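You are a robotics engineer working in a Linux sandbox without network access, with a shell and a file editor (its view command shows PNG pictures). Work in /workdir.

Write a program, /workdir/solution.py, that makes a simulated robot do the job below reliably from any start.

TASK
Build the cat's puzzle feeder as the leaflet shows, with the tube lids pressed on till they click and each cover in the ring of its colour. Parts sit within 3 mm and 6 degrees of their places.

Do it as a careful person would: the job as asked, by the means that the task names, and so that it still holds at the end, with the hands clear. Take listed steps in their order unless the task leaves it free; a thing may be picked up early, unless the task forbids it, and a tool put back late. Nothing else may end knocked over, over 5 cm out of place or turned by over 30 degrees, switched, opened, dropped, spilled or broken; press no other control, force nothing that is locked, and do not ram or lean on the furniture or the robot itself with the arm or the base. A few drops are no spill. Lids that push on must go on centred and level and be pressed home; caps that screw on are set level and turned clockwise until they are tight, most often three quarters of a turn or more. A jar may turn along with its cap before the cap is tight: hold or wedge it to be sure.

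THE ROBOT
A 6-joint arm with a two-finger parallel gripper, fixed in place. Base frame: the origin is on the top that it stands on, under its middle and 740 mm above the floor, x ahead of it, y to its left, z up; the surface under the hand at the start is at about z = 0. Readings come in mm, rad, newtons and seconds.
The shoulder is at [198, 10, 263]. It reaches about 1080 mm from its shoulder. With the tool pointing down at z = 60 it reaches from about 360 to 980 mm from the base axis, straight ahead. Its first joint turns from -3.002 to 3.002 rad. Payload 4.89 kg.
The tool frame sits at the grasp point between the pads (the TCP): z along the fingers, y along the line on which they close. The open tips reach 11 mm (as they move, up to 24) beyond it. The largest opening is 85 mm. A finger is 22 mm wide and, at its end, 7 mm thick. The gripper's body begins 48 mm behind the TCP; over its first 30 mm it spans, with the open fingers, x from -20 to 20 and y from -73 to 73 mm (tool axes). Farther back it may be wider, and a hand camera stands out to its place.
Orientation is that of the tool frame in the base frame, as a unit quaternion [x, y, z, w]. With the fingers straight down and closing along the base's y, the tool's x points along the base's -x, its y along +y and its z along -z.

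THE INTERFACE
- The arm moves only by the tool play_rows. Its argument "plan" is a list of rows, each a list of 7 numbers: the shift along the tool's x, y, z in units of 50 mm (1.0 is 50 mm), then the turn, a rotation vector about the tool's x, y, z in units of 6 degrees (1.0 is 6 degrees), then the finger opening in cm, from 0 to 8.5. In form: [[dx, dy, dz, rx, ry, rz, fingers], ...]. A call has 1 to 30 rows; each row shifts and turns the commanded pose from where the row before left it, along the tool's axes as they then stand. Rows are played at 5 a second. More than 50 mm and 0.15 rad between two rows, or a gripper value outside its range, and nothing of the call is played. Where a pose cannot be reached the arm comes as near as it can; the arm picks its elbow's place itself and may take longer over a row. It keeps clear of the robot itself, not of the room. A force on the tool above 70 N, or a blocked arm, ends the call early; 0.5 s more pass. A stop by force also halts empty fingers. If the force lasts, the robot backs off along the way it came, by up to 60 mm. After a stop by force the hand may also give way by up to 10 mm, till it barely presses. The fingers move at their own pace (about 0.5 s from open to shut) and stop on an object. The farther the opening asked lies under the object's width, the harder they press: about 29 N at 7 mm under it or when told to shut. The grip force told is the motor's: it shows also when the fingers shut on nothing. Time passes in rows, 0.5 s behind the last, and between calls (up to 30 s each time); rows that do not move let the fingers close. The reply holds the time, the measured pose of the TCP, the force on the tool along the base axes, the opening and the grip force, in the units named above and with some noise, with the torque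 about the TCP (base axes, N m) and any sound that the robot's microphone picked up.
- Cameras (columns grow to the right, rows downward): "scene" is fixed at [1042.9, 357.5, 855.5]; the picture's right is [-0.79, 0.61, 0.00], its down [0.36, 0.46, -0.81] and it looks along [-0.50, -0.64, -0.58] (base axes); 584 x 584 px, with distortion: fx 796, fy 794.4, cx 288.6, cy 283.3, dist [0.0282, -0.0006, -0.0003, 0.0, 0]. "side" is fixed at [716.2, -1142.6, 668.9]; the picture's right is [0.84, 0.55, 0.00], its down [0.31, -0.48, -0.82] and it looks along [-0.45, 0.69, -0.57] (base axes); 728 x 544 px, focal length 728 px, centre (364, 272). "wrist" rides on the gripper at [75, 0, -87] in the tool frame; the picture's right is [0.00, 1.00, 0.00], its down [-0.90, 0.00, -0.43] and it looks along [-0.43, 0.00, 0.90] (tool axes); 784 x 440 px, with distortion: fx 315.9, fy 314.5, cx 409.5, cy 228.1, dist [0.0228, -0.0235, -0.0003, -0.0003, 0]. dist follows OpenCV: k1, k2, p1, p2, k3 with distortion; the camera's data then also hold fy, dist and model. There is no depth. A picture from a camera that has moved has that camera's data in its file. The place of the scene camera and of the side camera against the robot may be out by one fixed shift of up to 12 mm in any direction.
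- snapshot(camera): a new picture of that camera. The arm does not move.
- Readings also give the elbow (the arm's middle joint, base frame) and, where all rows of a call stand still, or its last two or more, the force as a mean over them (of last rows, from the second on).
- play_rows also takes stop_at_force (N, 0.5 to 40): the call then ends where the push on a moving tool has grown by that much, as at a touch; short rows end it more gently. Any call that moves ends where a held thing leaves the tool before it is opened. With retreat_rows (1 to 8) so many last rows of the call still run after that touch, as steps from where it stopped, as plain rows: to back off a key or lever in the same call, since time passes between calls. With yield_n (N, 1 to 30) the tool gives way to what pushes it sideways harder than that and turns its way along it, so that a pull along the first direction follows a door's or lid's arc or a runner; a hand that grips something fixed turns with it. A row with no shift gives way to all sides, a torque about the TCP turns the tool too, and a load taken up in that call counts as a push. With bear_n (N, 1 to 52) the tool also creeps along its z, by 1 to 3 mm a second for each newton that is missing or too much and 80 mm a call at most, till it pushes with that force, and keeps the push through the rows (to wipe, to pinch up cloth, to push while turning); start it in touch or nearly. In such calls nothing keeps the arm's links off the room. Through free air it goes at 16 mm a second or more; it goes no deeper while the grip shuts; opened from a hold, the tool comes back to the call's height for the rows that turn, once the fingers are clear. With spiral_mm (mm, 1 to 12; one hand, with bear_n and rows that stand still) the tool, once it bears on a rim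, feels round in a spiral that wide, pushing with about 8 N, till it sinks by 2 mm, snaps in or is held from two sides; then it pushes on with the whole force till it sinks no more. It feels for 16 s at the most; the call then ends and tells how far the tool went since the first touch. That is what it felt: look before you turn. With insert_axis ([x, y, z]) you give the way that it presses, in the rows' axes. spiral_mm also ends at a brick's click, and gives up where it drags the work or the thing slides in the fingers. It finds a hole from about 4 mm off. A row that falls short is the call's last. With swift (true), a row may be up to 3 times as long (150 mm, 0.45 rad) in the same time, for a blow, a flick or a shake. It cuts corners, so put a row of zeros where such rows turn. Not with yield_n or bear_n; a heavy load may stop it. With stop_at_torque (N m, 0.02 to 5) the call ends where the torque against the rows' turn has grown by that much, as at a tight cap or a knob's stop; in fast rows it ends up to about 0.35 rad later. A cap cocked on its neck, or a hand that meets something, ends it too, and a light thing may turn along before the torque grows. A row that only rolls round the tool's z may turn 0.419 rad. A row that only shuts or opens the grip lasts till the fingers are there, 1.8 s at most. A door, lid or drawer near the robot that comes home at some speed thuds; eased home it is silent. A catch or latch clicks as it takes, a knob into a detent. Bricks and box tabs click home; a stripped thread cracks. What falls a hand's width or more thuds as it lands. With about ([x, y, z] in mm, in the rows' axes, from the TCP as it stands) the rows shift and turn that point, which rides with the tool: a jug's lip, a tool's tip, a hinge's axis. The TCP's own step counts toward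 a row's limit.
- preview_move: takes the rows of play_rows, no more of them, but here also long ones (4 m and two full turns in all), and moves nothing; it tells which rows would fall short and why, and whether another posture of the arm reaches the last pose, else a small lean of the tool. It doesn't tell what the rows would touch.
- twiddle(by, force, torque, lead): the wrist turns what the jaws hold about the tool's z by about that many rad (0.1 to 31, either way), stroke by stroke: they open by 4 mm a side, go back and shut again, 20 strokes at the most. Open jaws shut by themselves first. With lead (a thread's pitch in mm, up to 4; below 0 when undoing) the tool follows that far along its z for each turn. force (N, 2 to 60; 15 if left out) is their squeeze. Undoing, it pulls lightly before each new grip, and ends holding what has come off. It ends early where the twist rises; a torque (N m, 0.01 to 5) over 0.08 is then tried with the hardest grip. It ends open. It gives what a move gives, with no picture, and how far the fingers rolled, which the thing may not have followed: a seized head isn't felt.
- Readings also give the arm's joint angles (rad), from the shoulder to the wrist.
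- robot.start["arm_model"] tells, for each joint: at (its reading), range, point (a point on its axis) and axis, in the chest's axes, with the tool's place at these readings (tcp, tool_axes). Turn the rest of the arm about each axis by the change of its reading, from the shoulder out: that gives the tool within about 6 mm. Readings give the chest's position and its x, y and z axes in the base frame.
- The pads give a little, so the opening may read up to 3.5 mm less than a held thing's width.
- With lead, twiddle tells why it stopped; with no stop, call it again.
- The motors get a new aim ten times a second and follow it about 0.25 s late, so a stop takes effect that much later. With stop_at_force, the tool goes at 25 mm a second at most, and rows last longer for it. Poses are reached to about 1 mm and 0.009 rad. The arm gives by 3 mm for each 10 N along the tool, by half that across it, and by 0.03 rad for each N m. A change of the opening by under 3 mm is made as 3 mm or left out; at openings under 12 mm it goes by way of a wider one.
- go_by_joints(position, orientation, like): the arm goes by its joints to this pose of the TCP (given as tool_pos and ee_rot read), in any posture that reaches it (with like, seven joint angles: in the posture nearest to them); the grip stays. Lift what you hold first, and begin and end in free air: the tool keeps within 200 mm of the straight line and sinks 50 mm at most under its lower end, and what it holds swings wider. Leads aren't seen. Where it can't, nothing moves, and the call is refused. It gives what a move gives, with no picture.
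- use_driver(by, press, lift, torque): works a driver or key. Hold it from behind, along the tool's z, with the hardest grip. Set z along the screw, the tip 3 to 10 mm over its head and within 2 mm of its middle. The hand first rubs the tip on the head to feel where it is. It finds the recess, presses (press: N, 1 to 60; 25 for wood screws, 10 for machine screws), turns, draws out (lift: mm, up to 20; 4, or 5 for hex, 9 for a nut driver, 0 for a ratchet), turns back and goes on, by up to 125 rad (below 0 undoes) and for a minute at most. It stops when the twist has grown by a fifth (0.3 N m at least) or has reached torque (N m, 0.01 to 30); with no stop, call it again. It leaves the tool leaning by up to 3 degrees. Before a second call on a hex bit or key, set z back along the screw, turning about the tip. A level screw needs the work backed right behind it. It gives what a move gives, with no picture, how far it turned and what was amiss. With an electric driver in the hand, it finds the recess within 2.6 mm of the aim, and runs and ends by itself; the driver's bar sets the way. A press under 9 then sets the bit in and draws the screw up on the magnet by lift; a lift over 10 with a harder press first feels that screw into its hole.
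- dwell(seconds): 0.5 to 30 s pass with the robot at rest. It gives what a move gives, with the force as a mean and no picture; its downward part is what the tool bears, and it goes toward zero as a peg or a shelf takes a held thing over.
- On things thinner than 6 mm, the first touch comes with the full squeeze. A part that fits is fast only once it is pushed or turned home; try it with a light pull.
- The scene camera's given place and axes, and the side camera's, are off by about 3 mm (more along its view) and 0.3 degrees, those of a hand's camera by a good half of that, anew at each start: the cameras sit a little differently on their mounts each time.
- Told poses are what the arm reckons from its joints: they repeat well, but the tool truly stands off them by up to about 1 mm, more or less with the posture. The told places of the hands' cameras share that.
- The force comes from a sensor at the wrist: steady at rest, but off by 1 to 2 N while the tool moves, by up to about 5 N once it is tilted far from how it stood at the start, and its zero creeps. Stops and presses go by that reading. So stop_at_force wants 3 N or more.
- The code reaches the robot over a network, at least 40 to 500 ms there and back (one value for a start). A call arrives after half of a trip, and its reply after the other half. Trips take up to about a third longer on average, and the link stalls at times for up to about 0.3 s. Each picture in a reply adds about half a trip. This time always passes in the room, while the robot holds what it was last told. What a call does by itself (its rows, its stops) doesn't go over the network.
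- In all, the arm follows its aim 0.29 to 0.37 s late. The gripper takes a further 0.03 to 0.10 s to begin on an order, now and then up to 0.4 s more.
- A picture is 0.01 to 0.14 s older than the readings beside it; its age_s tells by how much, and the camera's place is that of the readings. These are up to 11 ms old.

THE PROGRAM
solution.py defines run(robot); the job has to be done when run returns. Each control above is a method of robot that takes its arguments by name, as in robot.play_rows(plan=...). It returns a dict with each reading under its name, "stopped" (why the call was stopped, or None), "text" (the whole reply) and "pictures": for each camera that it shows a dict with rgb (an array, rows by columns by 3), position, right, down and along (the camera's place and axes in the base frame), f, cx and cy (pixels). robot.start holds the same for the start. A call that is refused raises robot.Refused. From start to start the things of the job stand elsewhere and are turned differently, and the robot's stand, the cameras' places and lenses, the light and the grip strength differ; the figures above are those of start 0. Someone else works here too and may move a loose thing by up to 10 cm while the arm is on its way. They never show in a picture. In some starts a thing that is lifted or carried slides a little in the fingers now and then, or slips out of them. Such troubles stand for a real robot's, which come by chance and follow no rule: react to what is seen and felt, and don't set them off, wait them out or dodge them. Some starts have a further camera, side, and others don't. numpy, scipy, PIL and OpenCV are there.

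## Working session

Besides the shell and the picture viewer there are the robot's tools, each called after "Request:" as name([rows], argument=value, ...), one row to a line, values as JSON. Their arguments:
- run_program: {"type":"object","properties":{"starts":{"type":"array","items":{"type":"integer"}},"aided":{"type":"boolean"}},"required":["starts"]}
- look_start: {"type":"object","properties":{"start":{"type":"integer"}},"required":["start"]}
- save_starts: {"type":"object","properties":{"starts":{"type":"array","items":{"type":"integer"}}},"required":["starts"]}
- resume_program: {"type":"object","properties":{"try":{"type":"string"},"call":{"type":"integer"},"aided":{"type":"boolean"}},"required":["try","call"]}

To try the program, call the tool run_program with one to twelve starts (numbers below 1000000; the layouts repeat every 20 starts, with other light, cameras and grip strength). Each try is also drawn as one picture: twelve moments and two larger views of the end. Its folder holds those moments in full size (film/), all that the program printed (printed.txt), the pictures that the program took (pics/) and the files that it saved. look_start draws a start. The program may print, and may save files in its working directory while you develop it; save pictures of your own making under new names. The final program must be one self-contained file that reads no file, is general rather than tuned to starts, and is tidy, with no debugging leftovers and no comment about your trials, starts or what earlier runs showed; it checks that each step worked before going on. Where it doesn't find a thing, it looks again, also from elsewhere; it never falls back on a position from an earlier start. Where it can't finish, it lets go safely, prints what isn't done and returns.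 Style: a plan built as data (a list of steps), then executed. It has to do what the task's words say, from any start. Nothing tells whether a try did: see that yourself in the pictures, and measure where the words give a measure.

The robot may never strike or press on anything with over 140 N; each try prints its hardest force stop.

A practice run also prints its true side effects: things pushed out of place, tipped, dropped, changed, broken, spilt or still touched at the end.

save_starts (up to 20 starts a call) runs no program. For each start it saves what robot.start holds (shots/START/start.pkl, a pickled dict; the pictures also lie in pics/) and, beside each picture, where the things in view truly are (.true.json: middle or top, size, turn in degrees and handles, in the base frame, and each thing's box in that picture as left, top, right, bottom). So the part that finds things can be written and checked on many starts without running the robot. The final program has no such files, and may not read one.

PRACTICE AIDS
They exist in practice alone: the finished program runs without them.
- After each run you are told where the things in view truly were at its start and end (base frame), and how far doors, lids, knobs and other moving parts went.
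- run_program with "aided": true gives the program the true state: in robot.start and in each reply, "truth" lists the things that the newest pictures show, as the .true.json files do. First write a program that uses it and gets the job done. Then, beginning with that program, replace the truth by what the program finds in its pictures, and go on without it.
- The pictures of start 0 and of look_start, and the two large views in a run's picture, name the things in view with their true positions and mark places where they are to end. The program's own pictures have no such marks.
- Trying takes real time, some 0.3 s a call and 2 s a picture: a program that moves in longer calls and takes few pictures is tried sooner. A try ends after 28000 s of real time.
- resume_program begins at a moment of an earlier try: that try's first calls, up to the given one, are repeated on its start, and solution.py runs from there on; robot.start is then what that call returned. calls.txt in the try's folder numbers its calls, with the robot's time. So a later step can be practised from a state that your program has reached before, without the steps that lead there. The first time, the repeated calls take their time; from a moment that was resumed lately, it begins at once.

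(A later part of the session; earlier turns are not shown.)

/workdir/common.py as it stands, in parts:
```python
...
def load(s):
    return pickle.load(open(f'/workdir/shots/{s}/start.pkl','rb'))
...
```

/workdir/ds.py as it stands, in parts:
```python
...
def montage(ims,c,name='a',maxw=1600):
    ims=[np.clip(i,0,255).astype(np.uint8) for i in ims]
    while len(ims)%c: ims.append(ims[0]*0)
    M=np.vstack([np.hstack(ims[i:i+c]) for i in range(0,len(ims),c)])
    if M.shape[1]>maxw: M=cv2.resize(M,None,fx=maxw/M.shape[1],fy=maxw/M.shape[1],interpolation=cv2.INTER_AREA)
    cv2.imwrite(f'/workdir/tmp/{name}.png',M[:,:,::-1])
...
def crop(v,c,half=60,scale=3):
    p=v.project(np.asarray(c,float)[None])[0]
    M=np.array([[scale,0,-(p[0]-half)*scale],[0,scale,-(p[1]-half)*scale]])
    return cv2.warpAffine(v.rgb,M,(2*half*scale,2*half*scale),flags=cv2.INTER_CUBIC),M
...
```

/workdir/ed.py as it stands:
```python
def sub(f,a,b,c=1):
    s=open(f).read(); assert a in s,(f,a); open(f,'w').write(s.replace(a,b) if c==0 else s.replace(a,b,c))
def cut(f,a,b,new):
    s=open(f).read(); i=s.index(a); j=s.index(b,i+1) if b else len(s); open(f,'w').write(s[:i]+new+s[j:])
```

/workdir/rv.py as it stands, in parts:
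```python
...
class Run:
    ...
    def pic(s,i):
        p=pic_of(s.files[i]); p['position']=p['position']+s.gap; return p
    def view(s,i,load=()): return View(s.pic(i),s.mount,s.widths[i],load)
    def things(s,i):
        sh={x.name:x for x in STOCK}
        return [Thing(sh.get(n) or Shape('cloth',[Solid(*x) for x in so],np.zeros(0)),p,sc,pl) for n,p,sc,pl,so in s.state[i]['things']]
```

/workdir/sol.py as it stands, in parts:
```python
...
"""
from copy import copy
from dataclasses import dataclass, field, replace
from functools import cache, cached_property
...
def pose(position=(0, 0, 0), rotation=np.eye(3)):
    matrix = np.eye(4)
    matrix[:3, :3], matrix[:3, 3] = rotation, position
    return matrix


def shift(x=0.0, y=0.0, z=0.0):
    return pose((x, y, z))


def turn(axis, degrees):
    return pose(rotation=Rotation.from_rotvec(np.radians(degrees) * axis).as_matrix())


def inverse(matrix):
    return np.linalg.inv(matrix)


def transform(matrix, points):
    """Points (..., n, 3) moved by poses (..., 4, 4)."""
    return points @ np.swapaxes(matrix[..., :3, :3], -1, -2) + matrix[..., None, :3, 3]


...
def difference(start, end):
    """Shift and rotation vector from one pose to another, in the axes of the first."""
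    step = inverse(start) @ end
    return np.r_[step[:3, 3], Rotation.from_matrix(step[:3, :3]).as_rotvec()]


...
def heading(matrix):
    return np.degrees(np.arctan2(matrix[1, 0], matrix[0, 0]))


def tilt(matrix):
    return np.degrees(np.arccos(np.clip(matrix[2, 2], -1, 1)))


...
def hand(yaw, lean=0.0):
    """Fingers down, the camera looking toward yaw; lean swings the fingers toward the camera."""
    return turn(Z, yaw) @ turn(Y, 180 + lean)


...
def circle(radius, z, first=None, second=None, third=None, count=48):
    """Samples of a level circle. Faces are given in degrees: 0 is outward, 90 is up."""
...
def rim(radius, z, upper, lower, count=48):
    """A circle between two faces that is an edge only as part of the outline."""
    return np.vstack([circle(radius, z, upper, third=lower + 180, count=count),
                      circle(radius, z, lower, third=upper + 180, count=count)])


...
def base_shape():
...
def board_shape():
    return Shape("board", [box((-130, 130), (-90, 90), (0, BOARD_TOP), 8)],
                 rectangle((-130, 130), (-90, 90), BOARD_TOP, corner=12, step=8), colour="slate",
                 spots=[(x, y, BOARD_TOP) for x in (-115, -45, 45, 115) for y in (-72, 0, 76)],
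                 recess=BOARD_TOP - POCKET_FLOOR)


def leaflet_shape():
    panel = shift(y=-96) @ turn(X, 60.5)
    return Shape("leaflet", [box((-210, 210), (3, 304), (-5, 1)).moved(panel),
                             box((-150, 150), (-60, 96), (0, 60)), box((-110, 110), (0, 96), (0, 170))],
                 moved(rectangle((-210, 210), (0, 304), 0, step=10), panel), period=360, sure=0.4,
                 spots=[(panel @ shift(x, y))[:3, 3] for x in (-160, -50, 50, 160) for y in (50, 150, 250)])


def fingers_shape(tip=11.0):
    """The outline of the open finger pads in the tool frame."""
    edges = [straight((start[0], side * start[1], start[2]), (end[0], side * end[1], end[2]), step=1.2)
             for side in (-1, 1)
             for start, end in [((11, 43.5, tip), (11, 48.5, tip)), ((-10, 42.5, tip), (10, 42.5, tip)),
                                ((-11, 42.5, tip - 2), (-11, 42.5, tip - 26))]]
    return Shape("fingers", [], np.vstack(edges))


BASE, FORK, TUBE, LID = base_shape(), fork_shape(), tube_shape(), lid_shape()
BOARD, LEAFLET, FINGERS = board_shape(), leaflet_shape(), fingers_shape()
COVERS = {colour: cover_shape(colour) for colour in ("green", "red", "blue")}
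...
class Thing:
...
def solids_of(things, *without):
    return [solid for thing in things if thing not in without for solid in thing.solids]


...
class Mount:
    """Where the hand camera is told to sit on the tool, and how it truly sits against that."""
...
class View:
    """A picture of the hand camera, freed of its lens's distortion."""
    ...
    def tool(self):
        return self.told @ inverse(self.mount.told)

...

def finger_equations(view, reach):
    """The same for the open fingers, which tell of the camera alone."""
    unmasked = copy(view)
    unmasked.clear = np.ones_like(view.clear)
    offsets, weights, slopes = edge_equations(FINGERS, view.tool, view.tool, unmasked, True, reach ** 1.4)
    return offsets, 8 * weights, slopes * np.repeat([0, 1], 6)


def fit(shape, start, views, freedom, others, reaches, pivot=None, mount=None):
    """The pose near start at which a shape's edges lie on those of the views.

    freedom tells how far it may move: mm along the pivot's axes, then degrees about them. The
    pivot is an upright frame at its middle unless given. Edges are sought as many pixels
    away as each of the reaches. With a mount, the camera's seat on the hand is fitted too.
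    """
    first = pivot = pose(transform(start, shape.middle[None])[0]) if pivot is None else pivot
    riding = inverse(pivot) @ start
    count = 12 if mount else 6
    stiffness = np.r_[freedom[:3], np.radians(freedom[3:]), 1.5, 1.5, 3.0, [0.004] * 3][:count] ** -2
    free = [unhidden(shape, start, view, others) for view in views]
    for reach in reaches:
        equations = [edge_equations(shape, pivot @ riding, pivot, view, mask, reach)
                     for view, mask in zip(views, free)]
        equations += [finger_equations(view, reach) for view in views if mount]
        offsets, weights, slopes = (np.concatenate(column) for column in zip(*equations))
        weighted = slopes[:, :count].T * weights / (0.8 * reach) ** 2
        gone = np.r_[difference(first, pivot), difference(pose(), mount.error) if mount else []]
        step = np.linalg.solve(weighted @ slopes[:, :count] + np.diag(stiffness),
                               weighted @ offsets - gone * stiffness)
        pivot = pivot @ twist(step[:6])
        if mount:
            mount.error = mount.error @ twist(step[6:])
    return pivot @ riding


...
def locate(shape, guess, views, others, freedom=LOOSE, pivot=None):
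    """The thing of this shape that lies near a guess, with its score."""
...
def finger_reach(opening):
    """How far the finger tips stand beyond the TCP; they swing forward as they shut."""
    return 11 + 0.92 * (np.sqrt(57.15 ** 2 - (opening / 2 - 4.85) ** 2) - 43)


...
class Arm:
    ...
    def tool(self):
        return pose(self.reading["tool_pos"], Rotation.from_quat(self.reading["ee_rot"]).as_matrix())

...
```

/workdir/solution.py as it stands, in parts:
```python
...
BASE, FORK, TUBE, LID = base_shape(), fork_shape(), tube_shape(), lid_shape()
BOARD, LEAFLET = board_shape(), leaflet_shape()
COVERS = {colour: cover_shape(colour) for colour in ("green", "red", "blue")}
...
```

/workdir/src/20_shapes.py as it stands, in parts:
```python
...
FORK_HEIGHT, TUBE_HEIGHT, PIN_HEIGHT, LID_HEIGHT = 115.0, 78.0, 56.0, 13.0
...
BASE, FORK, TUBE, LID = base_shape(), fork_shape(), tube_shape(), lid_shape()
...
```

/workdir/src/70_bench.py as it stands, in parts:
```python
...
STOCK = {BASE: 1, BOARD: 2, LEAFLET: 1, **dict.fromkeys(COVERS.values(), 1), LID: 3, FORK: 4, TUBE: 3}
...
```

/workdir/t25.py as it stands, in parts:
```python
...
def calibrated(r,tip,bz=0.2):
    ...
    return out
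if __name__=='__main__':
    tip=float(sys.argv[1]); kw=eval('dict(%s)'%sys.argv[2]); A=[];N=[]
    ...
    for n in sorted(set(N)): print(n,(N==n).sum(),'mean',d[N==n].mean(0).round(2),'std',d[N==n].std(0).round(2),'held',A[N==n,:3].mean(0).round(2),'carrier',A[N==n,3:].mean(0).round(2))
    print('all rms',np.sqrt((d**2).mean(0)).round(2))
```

```bash
cd /workdir; export OMP_NUM_THREADS=1 OPENBLAS_NUM_THREADS=1; sed -i "s/^    print('all rms'/    k=N=='lid'; print('lid rows',np.c_[d[k][:,0],A[k][:,[0,2,3]]].T.round(1)); print('held x vs z',np.polyfit(A[:,2],A[:,0],1).round(2))\n&/" t25.py; (python3 t25.py -1 "zfree=1,yfree=0.05" 0.2 > tmp/o1.txt 2>&1 &  python3 t25.py -1 "nviews=1" 0.2 > tmp/o2.txt 2>&1; wait); tail -n +7 tmp/o1.txt; tail -n +7 tmp/o2.txt | grep -v "^ \[\|lid rows"
```

```text
fork 24 mean [-0.1  -0.19] std [0.57 0.44] held [-0.23  0.18  0.04] carrier [-0.13  0.37 -0.16]
lid 18 mean [-0.75 -0.05] std [0.51 0.4 ] held [-0.65 -0.15 -0.75] carrier [ 0.1  -0.09 -0.07]
over 6 mean [0.24 0.08] std [0.9  0.37] held [ 0.19  0.03 -0.07] carrier [-0.05 -0.05 -0.14]
tube 19 mean [-0.34  0.24] std [0.49 0.44] held [-0.09  0.03  0.03] carrier [ 0.25 -0.21 -0.15]
lid rows [[-0.6 -0.8 -0.  -0.9 -1.  -1.4 -1.3 -1.1  0.5 -0.6 -0.3 -0.9 -0.9 -0.1 -0.3 -1.5 -1.2 -1.1]
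 [-0.2 -0.9 -0.2 -0.9 -0.5 -1.4 -1.  -0.5 -0.3 -0.7 -0.1 -0.7 -0.2  0.  -0.2 -1.3 -1.8 -0.9]
 [ 0.3 -0.3  0.1 -0.4 -1.  -2.5 -2.6 -2.4 -0.2  0.2 -1.3 -0.4  0.2  0.4 -0.3 -1.5 -0.8 -1.2]
 [ 0.4 -0.1 -0.2  0.   0.5 -0.   0.3  0.5 -0.8 -0.1  0.3  0.2  0.7  0.1  0.1  0.2 -0.5  0.3]]
held x vs z [ 0.45 -0.18]
all rms [0.72 0.46]
fork 24 mean [-0.11 -0.14] std [0.56 0.39] held [-0.23  0.14  0.04] carrier [-0.12  0.28 -0.  ]
lid 18 mean [-0.75 -0.02] std [0.56 0.45] held [-0.64 -0.19 -0.75] carrier [ 0.1  -0.17 -0.08]
over 6 mean [0.1  0.16] std [0.81 0.33] held [ 0.17  0.02 -0.07] carrier [ 0.07 -0.13 -0.02]
tube 19 mean [-0.35  0.17] std [0.5  0.43] held [-0.1  -0.04  0.03] carrier [ 0.25 -0.21 -0.  ]
held x vs z [ 0.45 -0.18]
all rms [0.72 0.43]
```

```bash
cd /workdir; export OMP_NUM_THREADS=1 OPENBLAS_NUM_THREADS=1; cat > t27.py <<'E'
"""lids in hand: truth in the tool frame, steady and free fits"""
from rv import *
import sys
exec(open('t25.py').read().split("FE=")[1].split("def evaluate")[0].join(["FE=",""]))
for s in range(6):
    r=Run(18,s); calibrated(r,-1); n=0; last=-9
    for p,st in enumerate(r.state):
        if not st or not st['hold'] or st['hold'][0]!='lid' or not st['truth']: continue
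        if p!=last+1:
            taken=st['hold'][1].copy(); n+=1
        last=p
        if n>5: break
        v=r.view(p); held=v.tool@taken; pinch=v.tool@shift(z=finger_reach(43)-8)
        t=min(st['truth'],key=lambda t:np.linalg.norm(Thing(LID,held).middle-t['centre']))
        if np.linalg.norm(Thing(LID,held).middle-t['centre'])>12: continue
        a=locate(LID,held,[v],[],(2,0.5,0.02,0.1,0.2,1),pinch)
        b=max((locate(LID,pinch@turn(Y,g)@inverse(pinch)@held,[v],[],(3,0.5,3,0.5,6,2),pinch) for g in (-5,0,5)),key=lambda f:f.score)
        I=inverse(v.tool); tt=lambda x:transform(I,np.array([x],float))[0]
        print(s,p,'w%.1f'%r.widths[p],'true-taken',(tt(t['centre'])-tt(Thing(LID,held).middle)).round(1),'t',t.get('tilt'),'| steady',(tt(a.middle)-tt(t['centre']))[[0,2]].round(1),'%.2f'%a.score,'| free',(tt(b.middle)-tt(t['centre']))[[0,2]].round(1),'t%.1f %.2f'%(tilt(b.pose),b.score))
E
python3 t27.py | awk '{print}' | head -75
```

```text
0 78 w43.5 true-taken [0.3 0.3 0.5] t 0 | steady [ 0.2 -0.5] 0.66 | free [ 0.7 -1.2] t1.3 0.67
0 79 w43.5 true-taken [ 0.8 -0.2 -0.1] t 0 | steady [-0.4  0.1] 0.59 | free [ 0.2 -0.7] t1.2 0.58
0 80 w43.5 true-taken [0.6 0.4 0.4] t 0 | steady [-0.2 -0.4] 0.59 | free [ 0.3 -1.1] t1.1 0.60
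0 85 w42.3 true-taken [ 1.  -0.2 -0. ] t 0 | steady [-0.7  0. ] 0.65 | free [-0.  -0.9] t1.1 0.64
0 86 w42.3 true-taken [ 0.8  0.5 -0.7] t 1 | steady [-0.6  0.7] 0.49 | free [ 0.  -0.1] t1.1 0.51
0 87 w42.3 true-taken [ 1.2 -0.  -0.3] t 1 | steady [-0.9  0.3] 0.56 | free [-0.3 -0.4] t0.4 0.56
0 92 w43.2 true-taken [ 0.5 -0.2 -0.3] t 27 | steady [-0.8  0.3] 0.69 | free [ 0.3 -1.2] t26.0 0.71
0 93 w43.2 true-taken [-0.3 -0.2 -0.4] t 1 | steady [0.1 0.4] 0.66 | free [ 1.1 -1. ] t1.4 0.69
0 96 w43.2 true-taken [ 0.8  0.2 -0. ] t 0 | steady [-0.5  0. ] 0.62 | free [ 0.3 -1. ] t1.1 0.65
0 97 w43.2 true-taken [ 0.7 -0.5 -0.4] t 0 | steady [-0.4  0.4] 0.43 | free [ 0.2 -0.5] t1.4 0.45
0 98 w43.2 true-taken [0.5 0.2 0.1] t 0 | steady [-0.2 -0.1] 0.56 | free [ 0.5 -1.2] t0.8 0.55
0 99 w43.2 true-taken [ 1.1  0.2 -0.4] t 0 | steady [-0.9  0.3] 0.51 | free [-0.1 -0.7] t1.4 0.54
1 70 w43.7 true-taken [-1.9  0.6 -1.1] t 0 | steady [0.6 1.1] 0.65 | free [ 1.8 -0.4] t1.3 0.66
1 71 w43.7 true-taken [-1.1 -0.7 -0.9] t 0 | steady [-0.1  0.9] 0.55 | free [ 0.5 -0. ] t0.5 0.54
1 72 w43.7 true-taken [-0.8 -0.8 -1. ] t 0 | steady [-0.4  1. ] 0.58 | free [ 0.3 -0.1] t0.5 0.57
1 77 w42.5 true-taken [-1.4  1.  -0.6] t 31 | steady [-0.4  0.6] 0.70 | free [ 0.3 -0.2] t30.2 0.70
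1 78 w42.5 true-taken [-1.7  1.1 -1. ] t 1 | steady [0.1 1. ] 0.71 | free [ 0.9 -0.1] t2.0 0.73
1 81 w42.5 true-taken [-1.2  0.8  0. ] t 0 | steady [-0.3 -0. ] 0.71 | free [ 0.8 -1.4] t1.8 0.70
1 82 w42.5 true-taken [-1.5 -0.3 -3.3] t 1 | steady [-0.8  3.3] 0.42 | free [0.6 0.2] t0.5 0.48
1 83 w42.5 true-taken [-1.2 -0.3 -2.6] t 1 | steady [-1.4  2.6] 0.48 | free [ 0.4 -0.6] t0.6 0.53
1 84 w42.5 true-taken [-1.4 -0.3 -2.5] t 2 | steady [-1.1  2.5] 0.50 | free [-0.1  1. ] t3.9 0.56
1 85 w42.5 true-taken [-1.9 -0.  -2.4] t 2 | steady [-0.6  2.4] 0.51 | free [ 0.9 -0.5] t2.4 0.56
1 86 w42.5 true-taken [-1.1  0.8 -3.1] t 1 | steady [-1.6  3.1] 0.52 | free [0.2 0. ] t0.4 0.58
1 87 w42.5 true-taken [-1.2  0.1 -3.1] t 1 | steady [-1.2  3.1] 0.46 | free [0.3 0. ] t0.8 0.51
1 88 w42.5 true-taken [-0.2 -0.3 -3.1] t 1 | steady [-1.8  3.1] 0.49 | free [-1.5  2.2] t5.3 0.66
1 89 w42.5 true-taken [-0.5  0.5 -3. ] t 0 | steady [-1.6  3. ] 0.45 | free [-1.  2.] t5.3 0.58
1 90 w42.5 true-taken [-0.5  0.5 -3. ] t 0 | steady [-1.6  3. ] 0.47 | free [-1.2  2.2] t5.6 0.60
1 91 w42.5 true-taken [-1.   0.6 -2.4] t 6 | steady [-1.1  2.4] 0.56 | free [-0.6  1.4] t1.0 0.72
1 94 w42.5 true-taken [ 0.1  1.  -0.1] t 0 | steady [-0.7  0.1] 0.58 | free [-1.1  1.4] t4.9 0.70
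1 95 w42.5 true-taken [-0.   0.5 -0.2] t 6 | steady [-0.7  0.2] 0.59 | free [-1.2  1.8] t0.7 0.71
1 98 w42.5 true-taken [ 0.2  1.2 -0.3] t 0 | steady [-0.9  0.3] 0.57 | free [-1.2  1.3] t5.1 0.70
1 99 w42.5 true-taken [-0.6  1.  -0.4] t 6 | steady [-0.1  0.4] 0.60 | free [-0.6  1.9] t0.6 0.71
2 67 w42.9 true-taken [ 0.5 -0.2 -1.1] t 28 | steady [-0.7  1.1] 0.69 | free [ 0.5 -0.6] t27.3 0.71
2 68 w42.9 true-taken [ 0.8 -0.2 -0.1] t 0 | steady [-1.   0.1] 0.68 | free [ 0.  -1.4] t1.3 0.69
2 71 w43.2 true-taken [ 1.   0.4 -0. ] t 0 | steady [-0.4  0. ] 0.70 | free [ 0.4 -1. ] t1.3 0.70
2 72 w42.9 true-taken [1.3 0.1 0.3] t 0 | steady [-0.7 -0.3] 0.65 | free [-0.2 -1. ] t1.0 0.65
2 73 w42.9 true-taken [ 0.9 -0.3 -0.2] t 0 | steady [-0.3  0.2] 0.62 | free [ 0.2 -0.4] t0.9 0.62
2 81 w42.9 true-taken [-0.3  0.   0.8] t 0 | steady [-0.  -0.8] 0.51 | free [-0.6  0.7] t4.8 0.66
2 82 w42.9 true-taken [-0.3 -0.6  0.3] t 5 | steady [-0.1 -0.3] 0.54 | free [-0.8  1.3] t0.5 0.66
2 85 w42.2 true-taken [-0.6 -0.7  0.5] t 0 | steady [ 0.5 -0.5] 0.51 | free [-0.   0.9] t4.8 0.66
2 86 w42.2 true-taken [ 0.2 -0.5  0.5] t 5 | steady [-0.3 -0.5] 0.54 | free [-0.9  1.1] t0.4 0.67
2 89 w42.2 true-taken [-0.3  0.2  0.4] t 0 | steady [ 0.1 -0.4] 0.51 | free [-0.6  1.3] t4.8 0.68
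2 90 w42.2 true-taken [-0.3 -0.3  0.1] t 5 | steady [ 0.1 -0.1] 0.54 | free [-0.6  1.6] t0.3 0.66
3 89 w43.2 true-taken [ 0.1  0.1 -0.7] t 0 | steady [-0.3  0.7] 0.64 | free [ 0.5 -0.4] t1.4 0.63
3 90 w43.2 true-taken [-0.1 -0.5  0.2] t 0 | steady [-0.2 -0.2] 0.64 | free [ 0.8 -1.5] t1.5 0.62
3 91 w43.2 true-taken [ 0.5 -0.1  0.2] t 0 | steady [-0.7 -0.2] 0.66 | free [ 0.1 -1.3] t1.3 0.65
3 92 w43.2 true-taken [-0.2  0.1 -0.8] t 6 | steady [-0.   0.8] 0.51 | free [ 0.6 -0.2] t6.7 0.65
3 93 w43.2 true-taken [-0.   0.4 -0.7] t 6 | steady [-0.2  0.7] 0.50 | free [ 0.5 -0.3] t6.8 0.64
3 94 w43.2 true-taken [-0.3 -0.2 -0.6] t 1 | steady [0.1 0.6] 0.58 | free [ 0.8 -0.4] t0.5 0.65
3 97 w43.2 true-taken [-0.9 -0.3 -0.7] t 0 | steady [0.  0.7] 0.58 | free [-0.3  1.8] t4.9 0.69
3 98 w43.2 true-taken [-1.1  0.1  0.1] t 6 | steady [ 0.1 -0.1] 0.62 | free [-0.4  1.4] t0.7 0.72
3 101 w42.8 true-taken [-0.8 -0.5 -0.2] t 0 | steady [-0.2  0.2] 0.58 | free [-0.6  1.4] t5.0 0.69
3 102 w42.8 true-taken [-1.6 -0.2  0.2] t 6 | steady [ 0.5 -0.2] 0.65 | free [-0.2  1.4] t0.9 0.72
3 105 w42.4 true-taken [-0.9 -0.5 -0.8] t 0 | steady [0.1 0.8] 0.60 | free [0.  1.7] t4.9 0.71
3 106 w42.4 true-taken [-1.  -0.1 -0.5] t 6 | steady [0.2 0.5] 0.60 | free [-0.2  1.7] t0.9 0.71
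3 109 w42.8 true-taken [-1.2 -0.6 -0.4] t 0 | steady [0.4 0.4] 0.59 | free [0.1 1.6] t4.9 0.69
3 110 w42.8 true-taken [-0.9 -0.4 -0.3] t 6 | steady [0.1 0.3] 0.62 | free [-0.5  1.9] t0.5 0.70
4 66 w42.4 true-taken [-0.2  0.5 -0.7] t 0 | steady [0.2 0.7] 0.73 | free [ 1.5 -1. ] t1.4 0.72
4 67 w42.4 true-taken [-0.2  0.2 -1.4] t 0 | steady [0.1 1.4] 0.68 | free [ 1.2 -0.1] t1.6 0.65
4 68 w42.4 true-taken [ 0.1 -0.4 -1.2] t 0 | steady [-0.1  1.2] 0.68 | free [ 0.9 -0.1] t1.0 0.67
4 69 w42.4 true-taken [ 0.7 -0.3 -0.4] t 0 | steady [-0.7  0.4] 0.67 | free [ 0.3 -1.1] t1.2 0.66
4 74 w44.0 true-taken [ 0.1  0.  -0.5] t 0 | steady [0.  0.5] 0.71 | free [ 0.8 -0.6] t1.2 0.71
4 75 w44.0 true-taken [-0.3  0.   0. ] t 0 | steady [ 0.3 -0. ] 0.53 | free [ 0.8 -0.7] t1.4 0.54
4 76 w44.0 true-taken [ 0.3 -0.5  0.2] t 0 | steady [-0.2 -0.2] 0.60 | free [ 0.2 -0.9] t1.0 0.61
4 77 w44.0 true-taken [0.1 0.3 0.4] t 2 | steady [ 0.  -0.4] 0.55 | free [ 0.4 -1. ] t2.8 0.58
4 82 w44.0 true-taken [0.3 0.8 0. ] t 0 | steady [-0.2 -0. ] 0.70 | free [ 0.7 -1.2] t1.5 0.70
4 83 w44.0 true-taken [ 0.6 -0.  -0.9] t 0 | steady [-0.4  0.9] 0.52 | free [ 0.2 -0.1] t1.7 0.51
4 84 w44.0 true-taken [ 0.4 -0.5 -0.3] t 0 | steady [-0.2  0.3] 0.60 | free [ 0.5 -0.7] t1.4 0.60
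5 67 w42.7 true-taken [ 0.4  0.  -1.6] t 0 | steady [-1.5  1.6] 0.67 | free [-0.  -0.4] t1.3 0.68
5 68 w42.7 true-taken [-0.3  0.2 -1.1] t 0 | steady [-0.8  1.1] 0.66 | free [ 0.6 -0.8] t0.8 0.66
5 69 w42.7 true-taken [ 0.2 -0.2 -1.5] t 0 | steady [-1.2  1.5] 0.67 | free [ 0.1 -0.4] t1.4 0.67
5 70 w42.7 true-taken [ 0.6 -0.1 -0.7] t 1 | steady [-1.7  0.7] 0.65 | free [-0.2 -1.1] t1.5 0.66
5 75 w44.1 true-taken [ 0.  0. -1.] t 0 | steady [-0.7  1. ] 0.69 | free [ 0.7 -0.8] t1.6 0.68
5 76 w44.1 true-taken [ 0.7  0.6 -1.1] t 0 | steady [-1.4  1.1] 0.53 | free [-0.3 -0.3] t1.3 0.53
5 77 w44.1 true-taken [ 0.2  0.3 -1.2] t 0 | steady [-0.9  1.2] 0.63 | free [ 0.2 -0.3] t1.1 0.63
```

```bash
cd /workdir; export OMP_NUM_THREADS=1 OPENBLAS_NUM_THREADS=1; cat > t28.py <<'E'
from rv import *
import sys
ims=[]
for a in sys.argv[1:]:
    n,s,p=map(int,a.split(':')); r=Run(n,s); v=r.view(p); st=r.state[p]
    sh={x.name:x for x in STOCK}[st['hold'][0]]; P=v.tool@st['hold'][1]
    im,M=crop(v,Thing(sh,P).middle,95,2.5) if False else crop(v,Thing(sh,P).middle,90,3)
    ims.append(im.clip(0,255))
montage(ims,3)
E
python3 t28.py 18:2:71 18:2:81 18:2:85 18:1:81 18:1:82 18:1:94
```

```text
(no output)
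```

View /workdir/tmp/a.png

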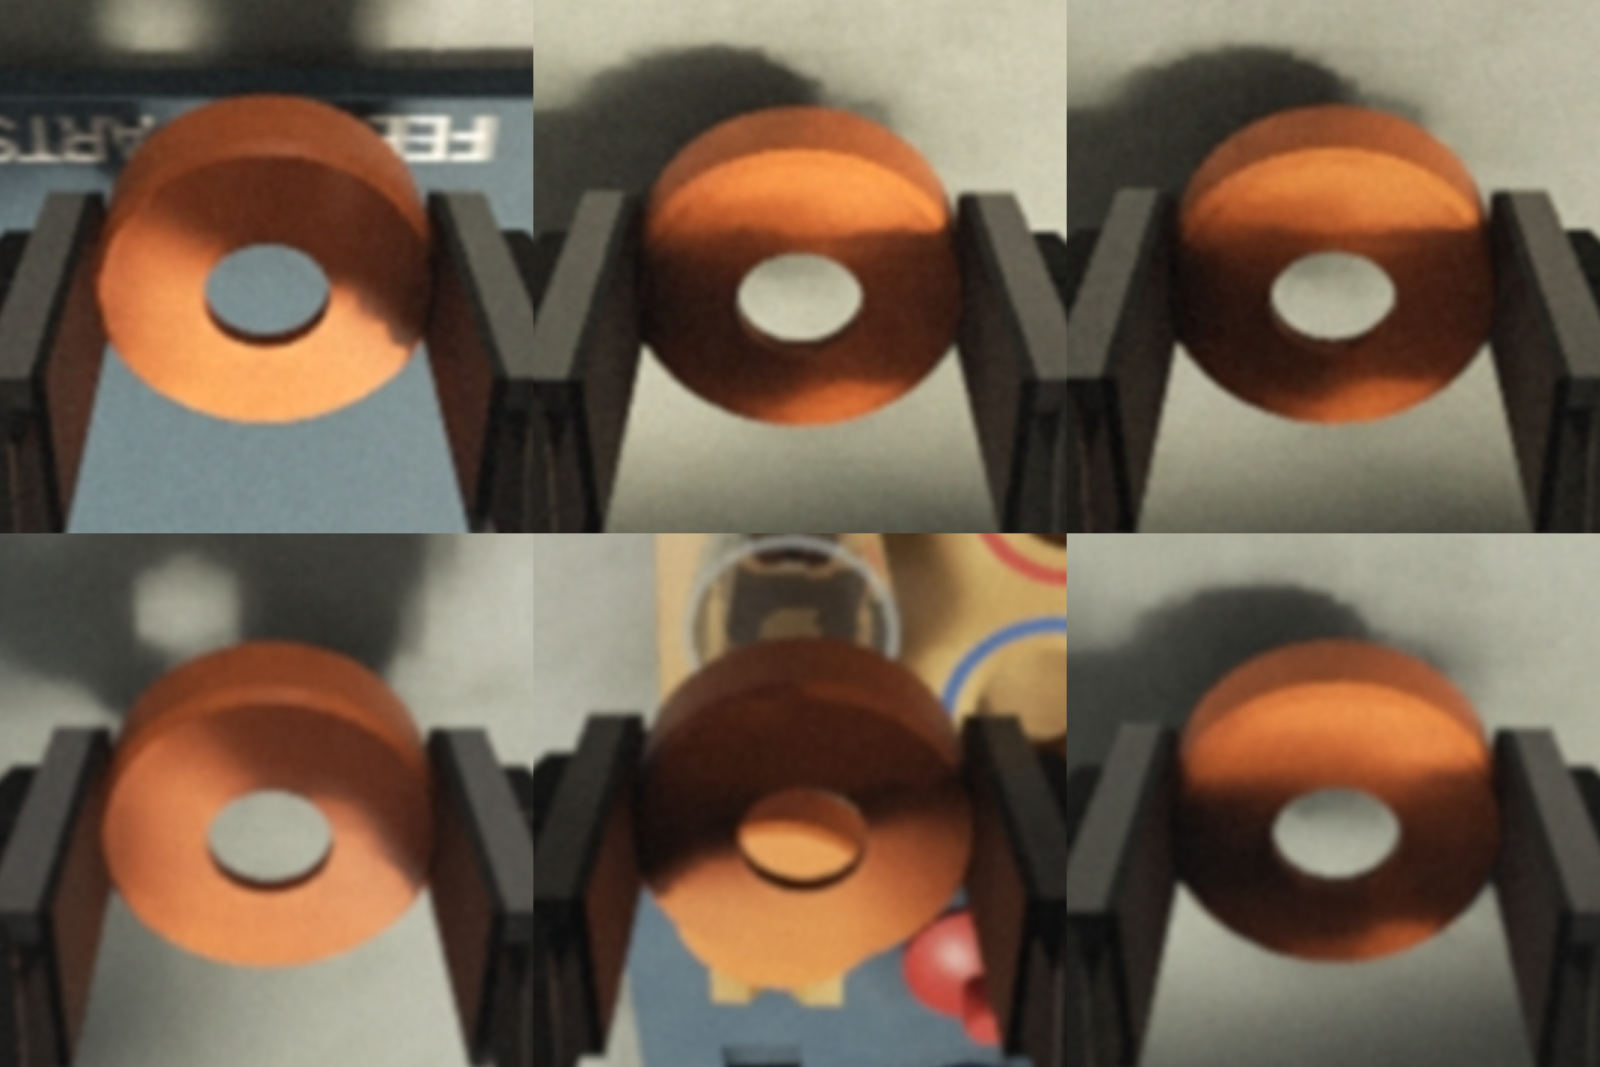

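```bash
cd /workdir; export OMP_NUM_THREADS=1 OPENBLAS_NUM_THREADS=1; cat > e5.py <<'E'
from ed import *
# no finger calibration
cut('src/20_shapes.py','def fingers_shape','BASE, FORK, TUBE, LID = base_shape()','')
sub('src/20_shapes.py','BOARD, LEAFLET, FINGERS = board_shape(), leaflet_shape(), fingers_shape()','BOARD, LEAFLET = board_shape(), leaflet_shape()')
cut('src/40_fit.py','def finger_equations','def fit(shape','')
sub('src/40_fit.py','''        equations += [finger_equations(view, reach) for view in views if mount]
''','')
sub('src/10_head.py','from copy import copy\n','')
E
python3 e5.py; ./build.sh sol.py
cat > hand_ds.py <<'E'
"""in-hand pictures of a run with truth; mounts recalibrated"""
from rv import *
sh={x.name:x for x in STOCK}
def calibrated(r):
    m=r.mount; m.error=pose(); T=r.things(16)
    base=[t for t in T if t.shape is BASE][0]; others=solids_of(T,base)
    for idx in (range(1,10),range(10,16)):
        flat = shift(*base.pose[:2, 3]) @ turn(Z, heading(base.pose))
        base.pose=fit(BASE, flat, [r.view(i) for i in idx], (8, 8, 0.2, 0.1, 0.1, 4), others,(6, 5, 4, 3, 3, 2, 2, 1.5, 1.5, 1.5), mount=m)
def build(runs):
    D=[]
    for n,s in runs:
        r=Run(n,s); calibrated(r); last=-9; cnt={}
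        for p,st in enumerate(r.state):
            if not st or not st['hold'] or not st['truth']: continue
            name=st['hold'][0]
            if p!=last+1: taken=st['hold'][1].copy(); cnt[name]=cnt.get(name,0)+1
            last=p
            if cnt.get(name,0)>5: continue
            v=r.view(p); mid=Thing(sh[name],v.tool@taken).middle
            t=min(st['truth'],key=lambda t:np.linalg.norm(mid-t['centre']))
            if np.linalg.norm(mid-t['centre'])>20: continue
            D.append(dict(key=(n,s,p),name=name,pic=r.pic(p),mount=(r.mount.told,r.mount.error,r.mount.balance),width=r.widths[p],taken=taken,true=np.array(t['centre']),tilt=t.get('tilt')))
    return D
if __name__=='__main__':
    D=build([(18,s) for s in range(6)]); pickle.dump(D,open('tmp/hand.pkl','wb')); print(len(D))
E
python3 hand_ds.py
cat > t29.py <<'E'
from rv import *
import sys
D=pickle.load(open('tmp/hand.pkl','rb')); sh={x.name:x for x in STOCK}
def ev(kind,shape,frees,show=False):
    E={k:[] for k in range(len(frees))}
    for d in D:
        if kind not in d['name']: continue
        s=shape(sh[d['name']]); v=View(d['pic'],Mount(*d['mount']),d['width']); held=v.tool@d['taken']; pinch=v.tool@shift(z=finger_reach(d['width'])-8)
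        R=v.tool[:3,:3]
        if np.linalg.norm(Thing(s,held).middle-d['true'])>6: continue
        for k,fr in enumerate(frees):
            b=max((locate(s,pinch@turn(Y,g)@inverse(pinch)@held,[v],[],fr,pinch) for g in ((-5,0,5) if fr[4]>1 else (0,))),key=lambda f:f.score)
            E[k].append(np.r_[R.T@(b.middle-d['true']),np.degrees(difference(inverse(v.tool)@held@inverse(d['taken']),inverse(v.tool)@b.pose@inverse(d['taken']))[4]),b.score])
            if show and abs(E[k][-1][:4]).max()>show: print(d['key'],k,E[k][-1].round(1))
    for k,fr in enumerate(frees):
        e=np.array(E[k]); print(kind,len(e),fr,'median',np.median(e,0).round(2),'std',e.std(0).round(2))
STEADY,FREE=(2,0.5,0.02,0.1,0.2,1),(3,0.5,3,0.5,6,2)
def lid(inner=False,r=21.6,hole=7.7):
    e=[circle(20.8, 13, 90, third=225), rim(21.65, 11.7, 45, 0), circle(r, 0, 0, -90), circle(19.5, 0, -90),
       circle(hole,13,90,third=0,count=30),circle(hole,11,180,third=90,count=30),circle(hole,11,-90,third=0,count=30),circle(hole,13,180,third=-90,count=30)]
    if inner: e+=[circle(20.8, 13, 90, third=0),circle(21.65,11.7,45,third=0)]
    return lambda s:replace(s,edges=np.vstack(e))
if __name__=='__main__':
    if sys.argv[1]=='a':
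        ev('lid',lambda s:s,[STEADY,FREE]); ev('lid',lid(),[STEADY,FREE]); ev('lid',lid(True),[FREE])
    else:
        for k in ('fork','tube','cover'): ev(k,lambda s:s,[STEADY,FREE])
E
(python3 t29.py a > tmp/o1.txt 2>&1 & python3 t29.py b > tmp/o2.txt 2>&1; wait); cat tmp/o1.txt tmp/o2.txt
```

```text
234
lid 82 (2, 0.5, 0.02, 0.1, 0.2, 1) median [-0.33  0.04  0.44  0.01  0.6 ] std [0.56 0.45 0.96 0.04 0.08]
lid 82 (3, 0.5, 3, 0.5, 6, 2) median [ 0.19  0.05 -0.29  0.96  0.66] std [0.63 0.45 1.05 3.13 0.07]
lid 82 (2, 0.5, 0.02, 0.1, 0.2, 1) median [-0.12  0.    0.44 -0.03  0.7 ] std [0.66 0.47 0.96 0.04 0.09]
lid 82 (3, 0.5, 3, 0.5, 6, 2) median [ 0.25  0.04 -0.1  -0.79  0.72] std [0.4  0.46 0.39 1.11 0.07]
lid 82 (3, 0.5, 3, 0.5, 6, 2) median [ 0.22  0.04 -0.12  0.12  0.59] std [0.45 0.45 0.47 1.28 0.07]
fork 72 (2, 0.5, 0.02, 0.1, 0.2, 1) median [-0.11 -0.01  0.04  0.    0.67] std [0.38 0.43 0.48 0.05 0.05]
fork 72 (3, 0.5, 3, 0.5, 6, 2) median [-0.08 -0.04 -0.    0.02  0.68] std [0.38 0.43 0.49 0.2  0.05]
tube 60 (2, 0.5, 0.02, 0.1, 0.2, 1) median [-0.08  0.21 -0.04  0.08  0.54] std [0.49 0.44 0.43 0.1  0.06]
tube 60 (3, 0.5, 3, 0.5, 6, 2) median [ 0.5   0.15 -0.7   0.4   0.54] std [0.73 0.43 0.55 0.42 0.05]
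cover 18 (2, 0.5, 0.02, 0.1, 0.2, 1) median [-0.25 -0.07  0.15  0.01  0.51] std [0.59 0.21 0.84 0.03 0.07]
cover 18 (3, 0.5, 3, 0.5, 6, 2) median [-0.18 -0.09  0.42  0.04  0.51] std [0.36 0.21 0.34 0.53 0.06]
```

```bash
cd /workdir; export OMP_NUM_THREADS=1 OPENBLAS_NUM_THREADS=1; cat t5.py; cat > t30.py <<'E'
from t29 import *
def tube(r1=19.05,r2=17.05,rb=18.8,r0=18.3):
    edges = [circle(r1, TUBE_HEIGHT, 90, 0), circle(r2, TUBE_HEIGHT, 90), rim(r0, 1.5, 0, -90, 30)]
    def f(s):
        n=48+48+60
        return replace(s,edges=np.vstack(edges+[s.edges[n:]]),barrels=[(s.barrels[0][0],rb)]+s.barrels[1:])
    return f
F=(3,0.3,3,0.3,1.5,2)
if sys.argv[1]=='a':
    ev('tube',tube(19.15,17.15,18.9),[F]); ev('tube',tube(19.15,17.05,19.0),[F]); ev('lid',lid(),[F],1.5)
else:
    ev('tube',tube(),[F]); ev('tube',tube(19.2,17.2,18.8,18.5),[F]); ev('tube',tube(19.2,17.2,19,18.5),[F])
E
(python3 t30.py a > tmp/o1.txt 2>&1 & python3 t30.py b > tmp/o2.txt 2>&1; wait); cat tmp/o1.txt tmp/o2.txt
```

```text
from ds import *
import time,sys
for s in map(int,sys.argv[1:]):
    D=dataset(s); D['log']=[l for l in D['log'] if l['tag']=='survey']; V,m=views_of(D); T=things_from(D['truth'])
    m.balance=balance(V); known=find_cloth(V); print(s,'cloth',[(x.pose[:2,3].round(),np.round(x.half)) for x in known[0].solids])
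    for sh,n in [(BASE,1),(BOARD,2),(LEAFLET,1),(COVERS['red'],1),(COVERS['green'],1),(COVERS['blue'],1),(LID,3),(FORK,4),(TUBE,3)]:
        t0=time.time(); F=find(sh,n,V,known); X2=find(sh,1,V,known+F) if len(sys.argv)>2 and sh in (TUBE,) else []
        if sh is BASE: F[0].pose=fit(BASE,F[0].pose,V,(10,10,.2,.1,.1,5),[],reaches=(5,4,3,3,2,2,1.5,1.5),mount=m)
        known+=F; out=[]
        for f in F:
            t=min((t for t in T if t.shape is sh),key=lambda t:np.linalg.norm(t.middle-f.middle))
            tt=D['truth'][T.index(t)]
            dy=(heading(f.pose)-heading(t.pose)+sh.period/2)%sh.period-sh.period/2 if sh.period else 0
            out.append('%.2f(%.0fmm y%.0f t%.0f)'%(f.score,np.linalg.norm(t.middle-f.middle),dy,tilt(f.pose)-tt['tilt']))
        print(s,sh.name,'%.1fs'%(time.time()-t0),*out,['next %.2f %s'%(x.score,x.middle) for x in X2],'MISSING' if len(F)<n else '',flush=True)
tube 60 (3, 0.3, 3, 0.3, 1.5, 2) median [ 0.33  0.18 -0.35  0.51  0.54] std [0.94 0.41 0.65 0.63 0.05]
tube 60 (3, 0.3, 3, 0.3, 1.5, 2) median [ 0.37  0.18 -0.48  0.42  0.54] std [0.76 0.41 0.57 0.51 0.05]
(18, 0, 78) 0 [ 0.2 -0.2 -0.1 -2.2  0.7]
(18, 0, 80) 0 [-0.1 -0.3 -0.1 -2.7  0.7]
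(18, 0, 86) 0 [ 0.3 -0.5 -0.4  4.3  0.5]
(18, 0, 97) 0 [-0.4  0.5  0.7 -3.2  0.5]
(18, 1, 70) 0 [ 1.1 -0.4  0.8 -2.9  0.7]
(18, 1, 71) 0 [ 0.1  0.9  0.8 -3.   0.6]
(18, 1, 72) 0 [-0.2  1.1  0.8 -2.9  0.7]
(18, 1, 77) 0 [-0.2 -0.8  0.9 -2.4  0.7]
(18, 1, 78) 0 [ 0.2 -0.8  1.2 -2.   0.8]
(18, 1, 81) 0 [ 0.  -0.4 -0.1 -2.5  0.7]
(18, 1, 86) 0 [-0.4 -0.5  1.1 -3.   0.6]
(18, 1, 88) 0 [-1.1  0.6  0.9 -2.3  0.7]
(18, 1, 89) 0 [ 0.1 -0.4 -0.2  2.   0.6]
(18, 1, 90) 0 [ 0.2 -0.4 -0.2  2.1  0.6]
(18, 1, 91) 0 [-0.3 -0.3  0.2 -2.3  0.8]
(18, 1, 94) 0 [-1.  -0.8  0.4 -1.8  0.8]
(18, 1, 95) 0 [-1.  -0.2  0.7 -1.8  0.8]
(18, 1, 98) 0 [-0.9 -1.   0.3 -1.8  0.8]
(18, 1, 99) 0 [-0.3 -0.7  0.7 -2.   0.8]
(18, 2, 67) 0 [-0.  -0.1  0.5 -2.8  0.7]
(18, 2, 68) 0 [-0.4  0.  -0.4 -2.4  0.7]
(18, 2, 71) 0 [-0.2 -0.6  0.2 -2.8  0.7]
(18, 2, 72) 0 [-0.7 -0.2 -0.  -2.7  0.7]
(18, 2, 73) 0 [-0.1  0.1  0.3 -2.6  0.7]
(18, 2, 81) 0 [-0.4 -0.1 -0.2 -2.1  0.8]
(18, 2, 82) 0 [-0.6  0.5  0.4 -2.1  0.8]
(18, 2, 85) 0 [ 0.1  0.5  0.1 -2.   0.8]
(18, 2, 86) 0 [-0.1  0.3 -0.8  2.1  0.8]
(18, 2, 89) 0 [ 0.3 -0.3 -0.6  2.1  0.8]
(18, 2, 90) 0 [ 0.3  0.1 -0.3  2.2  0.8]
(18, 3, 89) 0 [-0.1  0.2  0.8 -2.4  0.7]
(18, 3, 90) 0 [ 0.   0.7 -0.2 -2.5  0.7]
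(18, 3, 91) 0 [-0.3  0.4 -0.3 -2.7  0.8]
(18, 3, 92) 0 [0.6 0.1 0.2 3.7 0.7]
(18, 3, 93) 0 [ 0.4 -0.1  0.2  3.4  0.7]
(18, 3, 94) 0 [0.5 0.5 0.2 3.9 0.8]
(18, 3, 97) 0 [-0.1  0.5  1.  -2.2  0.7]
(18, 3, 98) 0 [-0.1  0.1  0.3 -2.4  0.8]
(18, 3, 101) 0 [-0.4  0.8  0.6 -2.2  0.7]
(18, 3, 102) 0 [ 0.2  0.5  0.3 -2.3  0.8]
(18, 3, 105) 0 [ 0.2  0.7  0.8 -2.   0.8]
(18, 3, 106) 0 [ 0.1  0.3  0.6 -2.2  0.8]
(18, 3, 109) 0 [ 0.2  0.7  0.7 -2.   0.7]
(18, 3, 110) 0 [-0.1  0.6  0.7 -2.1  0.7]
(18, 4, 66) 0 [ 0.8 -0.3  0.3 -2.6  0.8]
(18, 4, 68) 0 [ 0.5  0.5  0.7 -2.4  0.8]
(18, 4, 75) 0 [ 0.4  0.1  0.4 -3.3  0.6]
(18, 4, 76) 0 [ 0.5  0.8 -0.9  2.8  0.6]
(18, 4, 82) 0 [ 0.2 -0.6 -0.1 -2.3  0.7]
(18, 5, 75) 0 [ 0.1 -0.1  0.4 -2.2  0.7]
(18, 5, 82) 0 [ 0.  -0.3  0.6  1.8  0.6]
(18, 5, 83) 0 [ 0.3 -0.4  0.2  1.9  0.8]
(18, 5, 84) 0 [-0.1  0.1 -0.2  2.2  0.8]
(18, 5, 91) 0 [ 0.2 -0.3  0.3 -2.4  0.8]
(18, 5, 92) 0 [ 0.3 -0.4 -0.6  2.7  0.8]
(18, 5, 96) 0 [ 0.5 -0.2 -0.3  2.6  0.8]
lid 82 (3, 0.3, 3, 0.3, 1.5, 2) median [ 0.09  0.06  0.18 -1.54  0.73] std [0.44 0.46 0.51 1.91 0.07]
tube 60 (3, 0.3, 3, 0.3, 1.5, 2) median [ 0.56  0.16 -0.72  0.42  0.54] std [0.77 0.41 0.56 0.53 0.05]
tube 60 (3, 0.3, 3, 0.3, 1.5, 2) median [ 0.24  0.17 -0.2   0.5   0.54] std [0.5  0.43 0.46 0.3  0.05]
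tube 60 (3, 0.3, 3, 0.3, 1.5, 2) median [ 0.1   0.17 -0.07  0.47  0.54] std [0.9  0.42 0.63 0.59 0.05]
```

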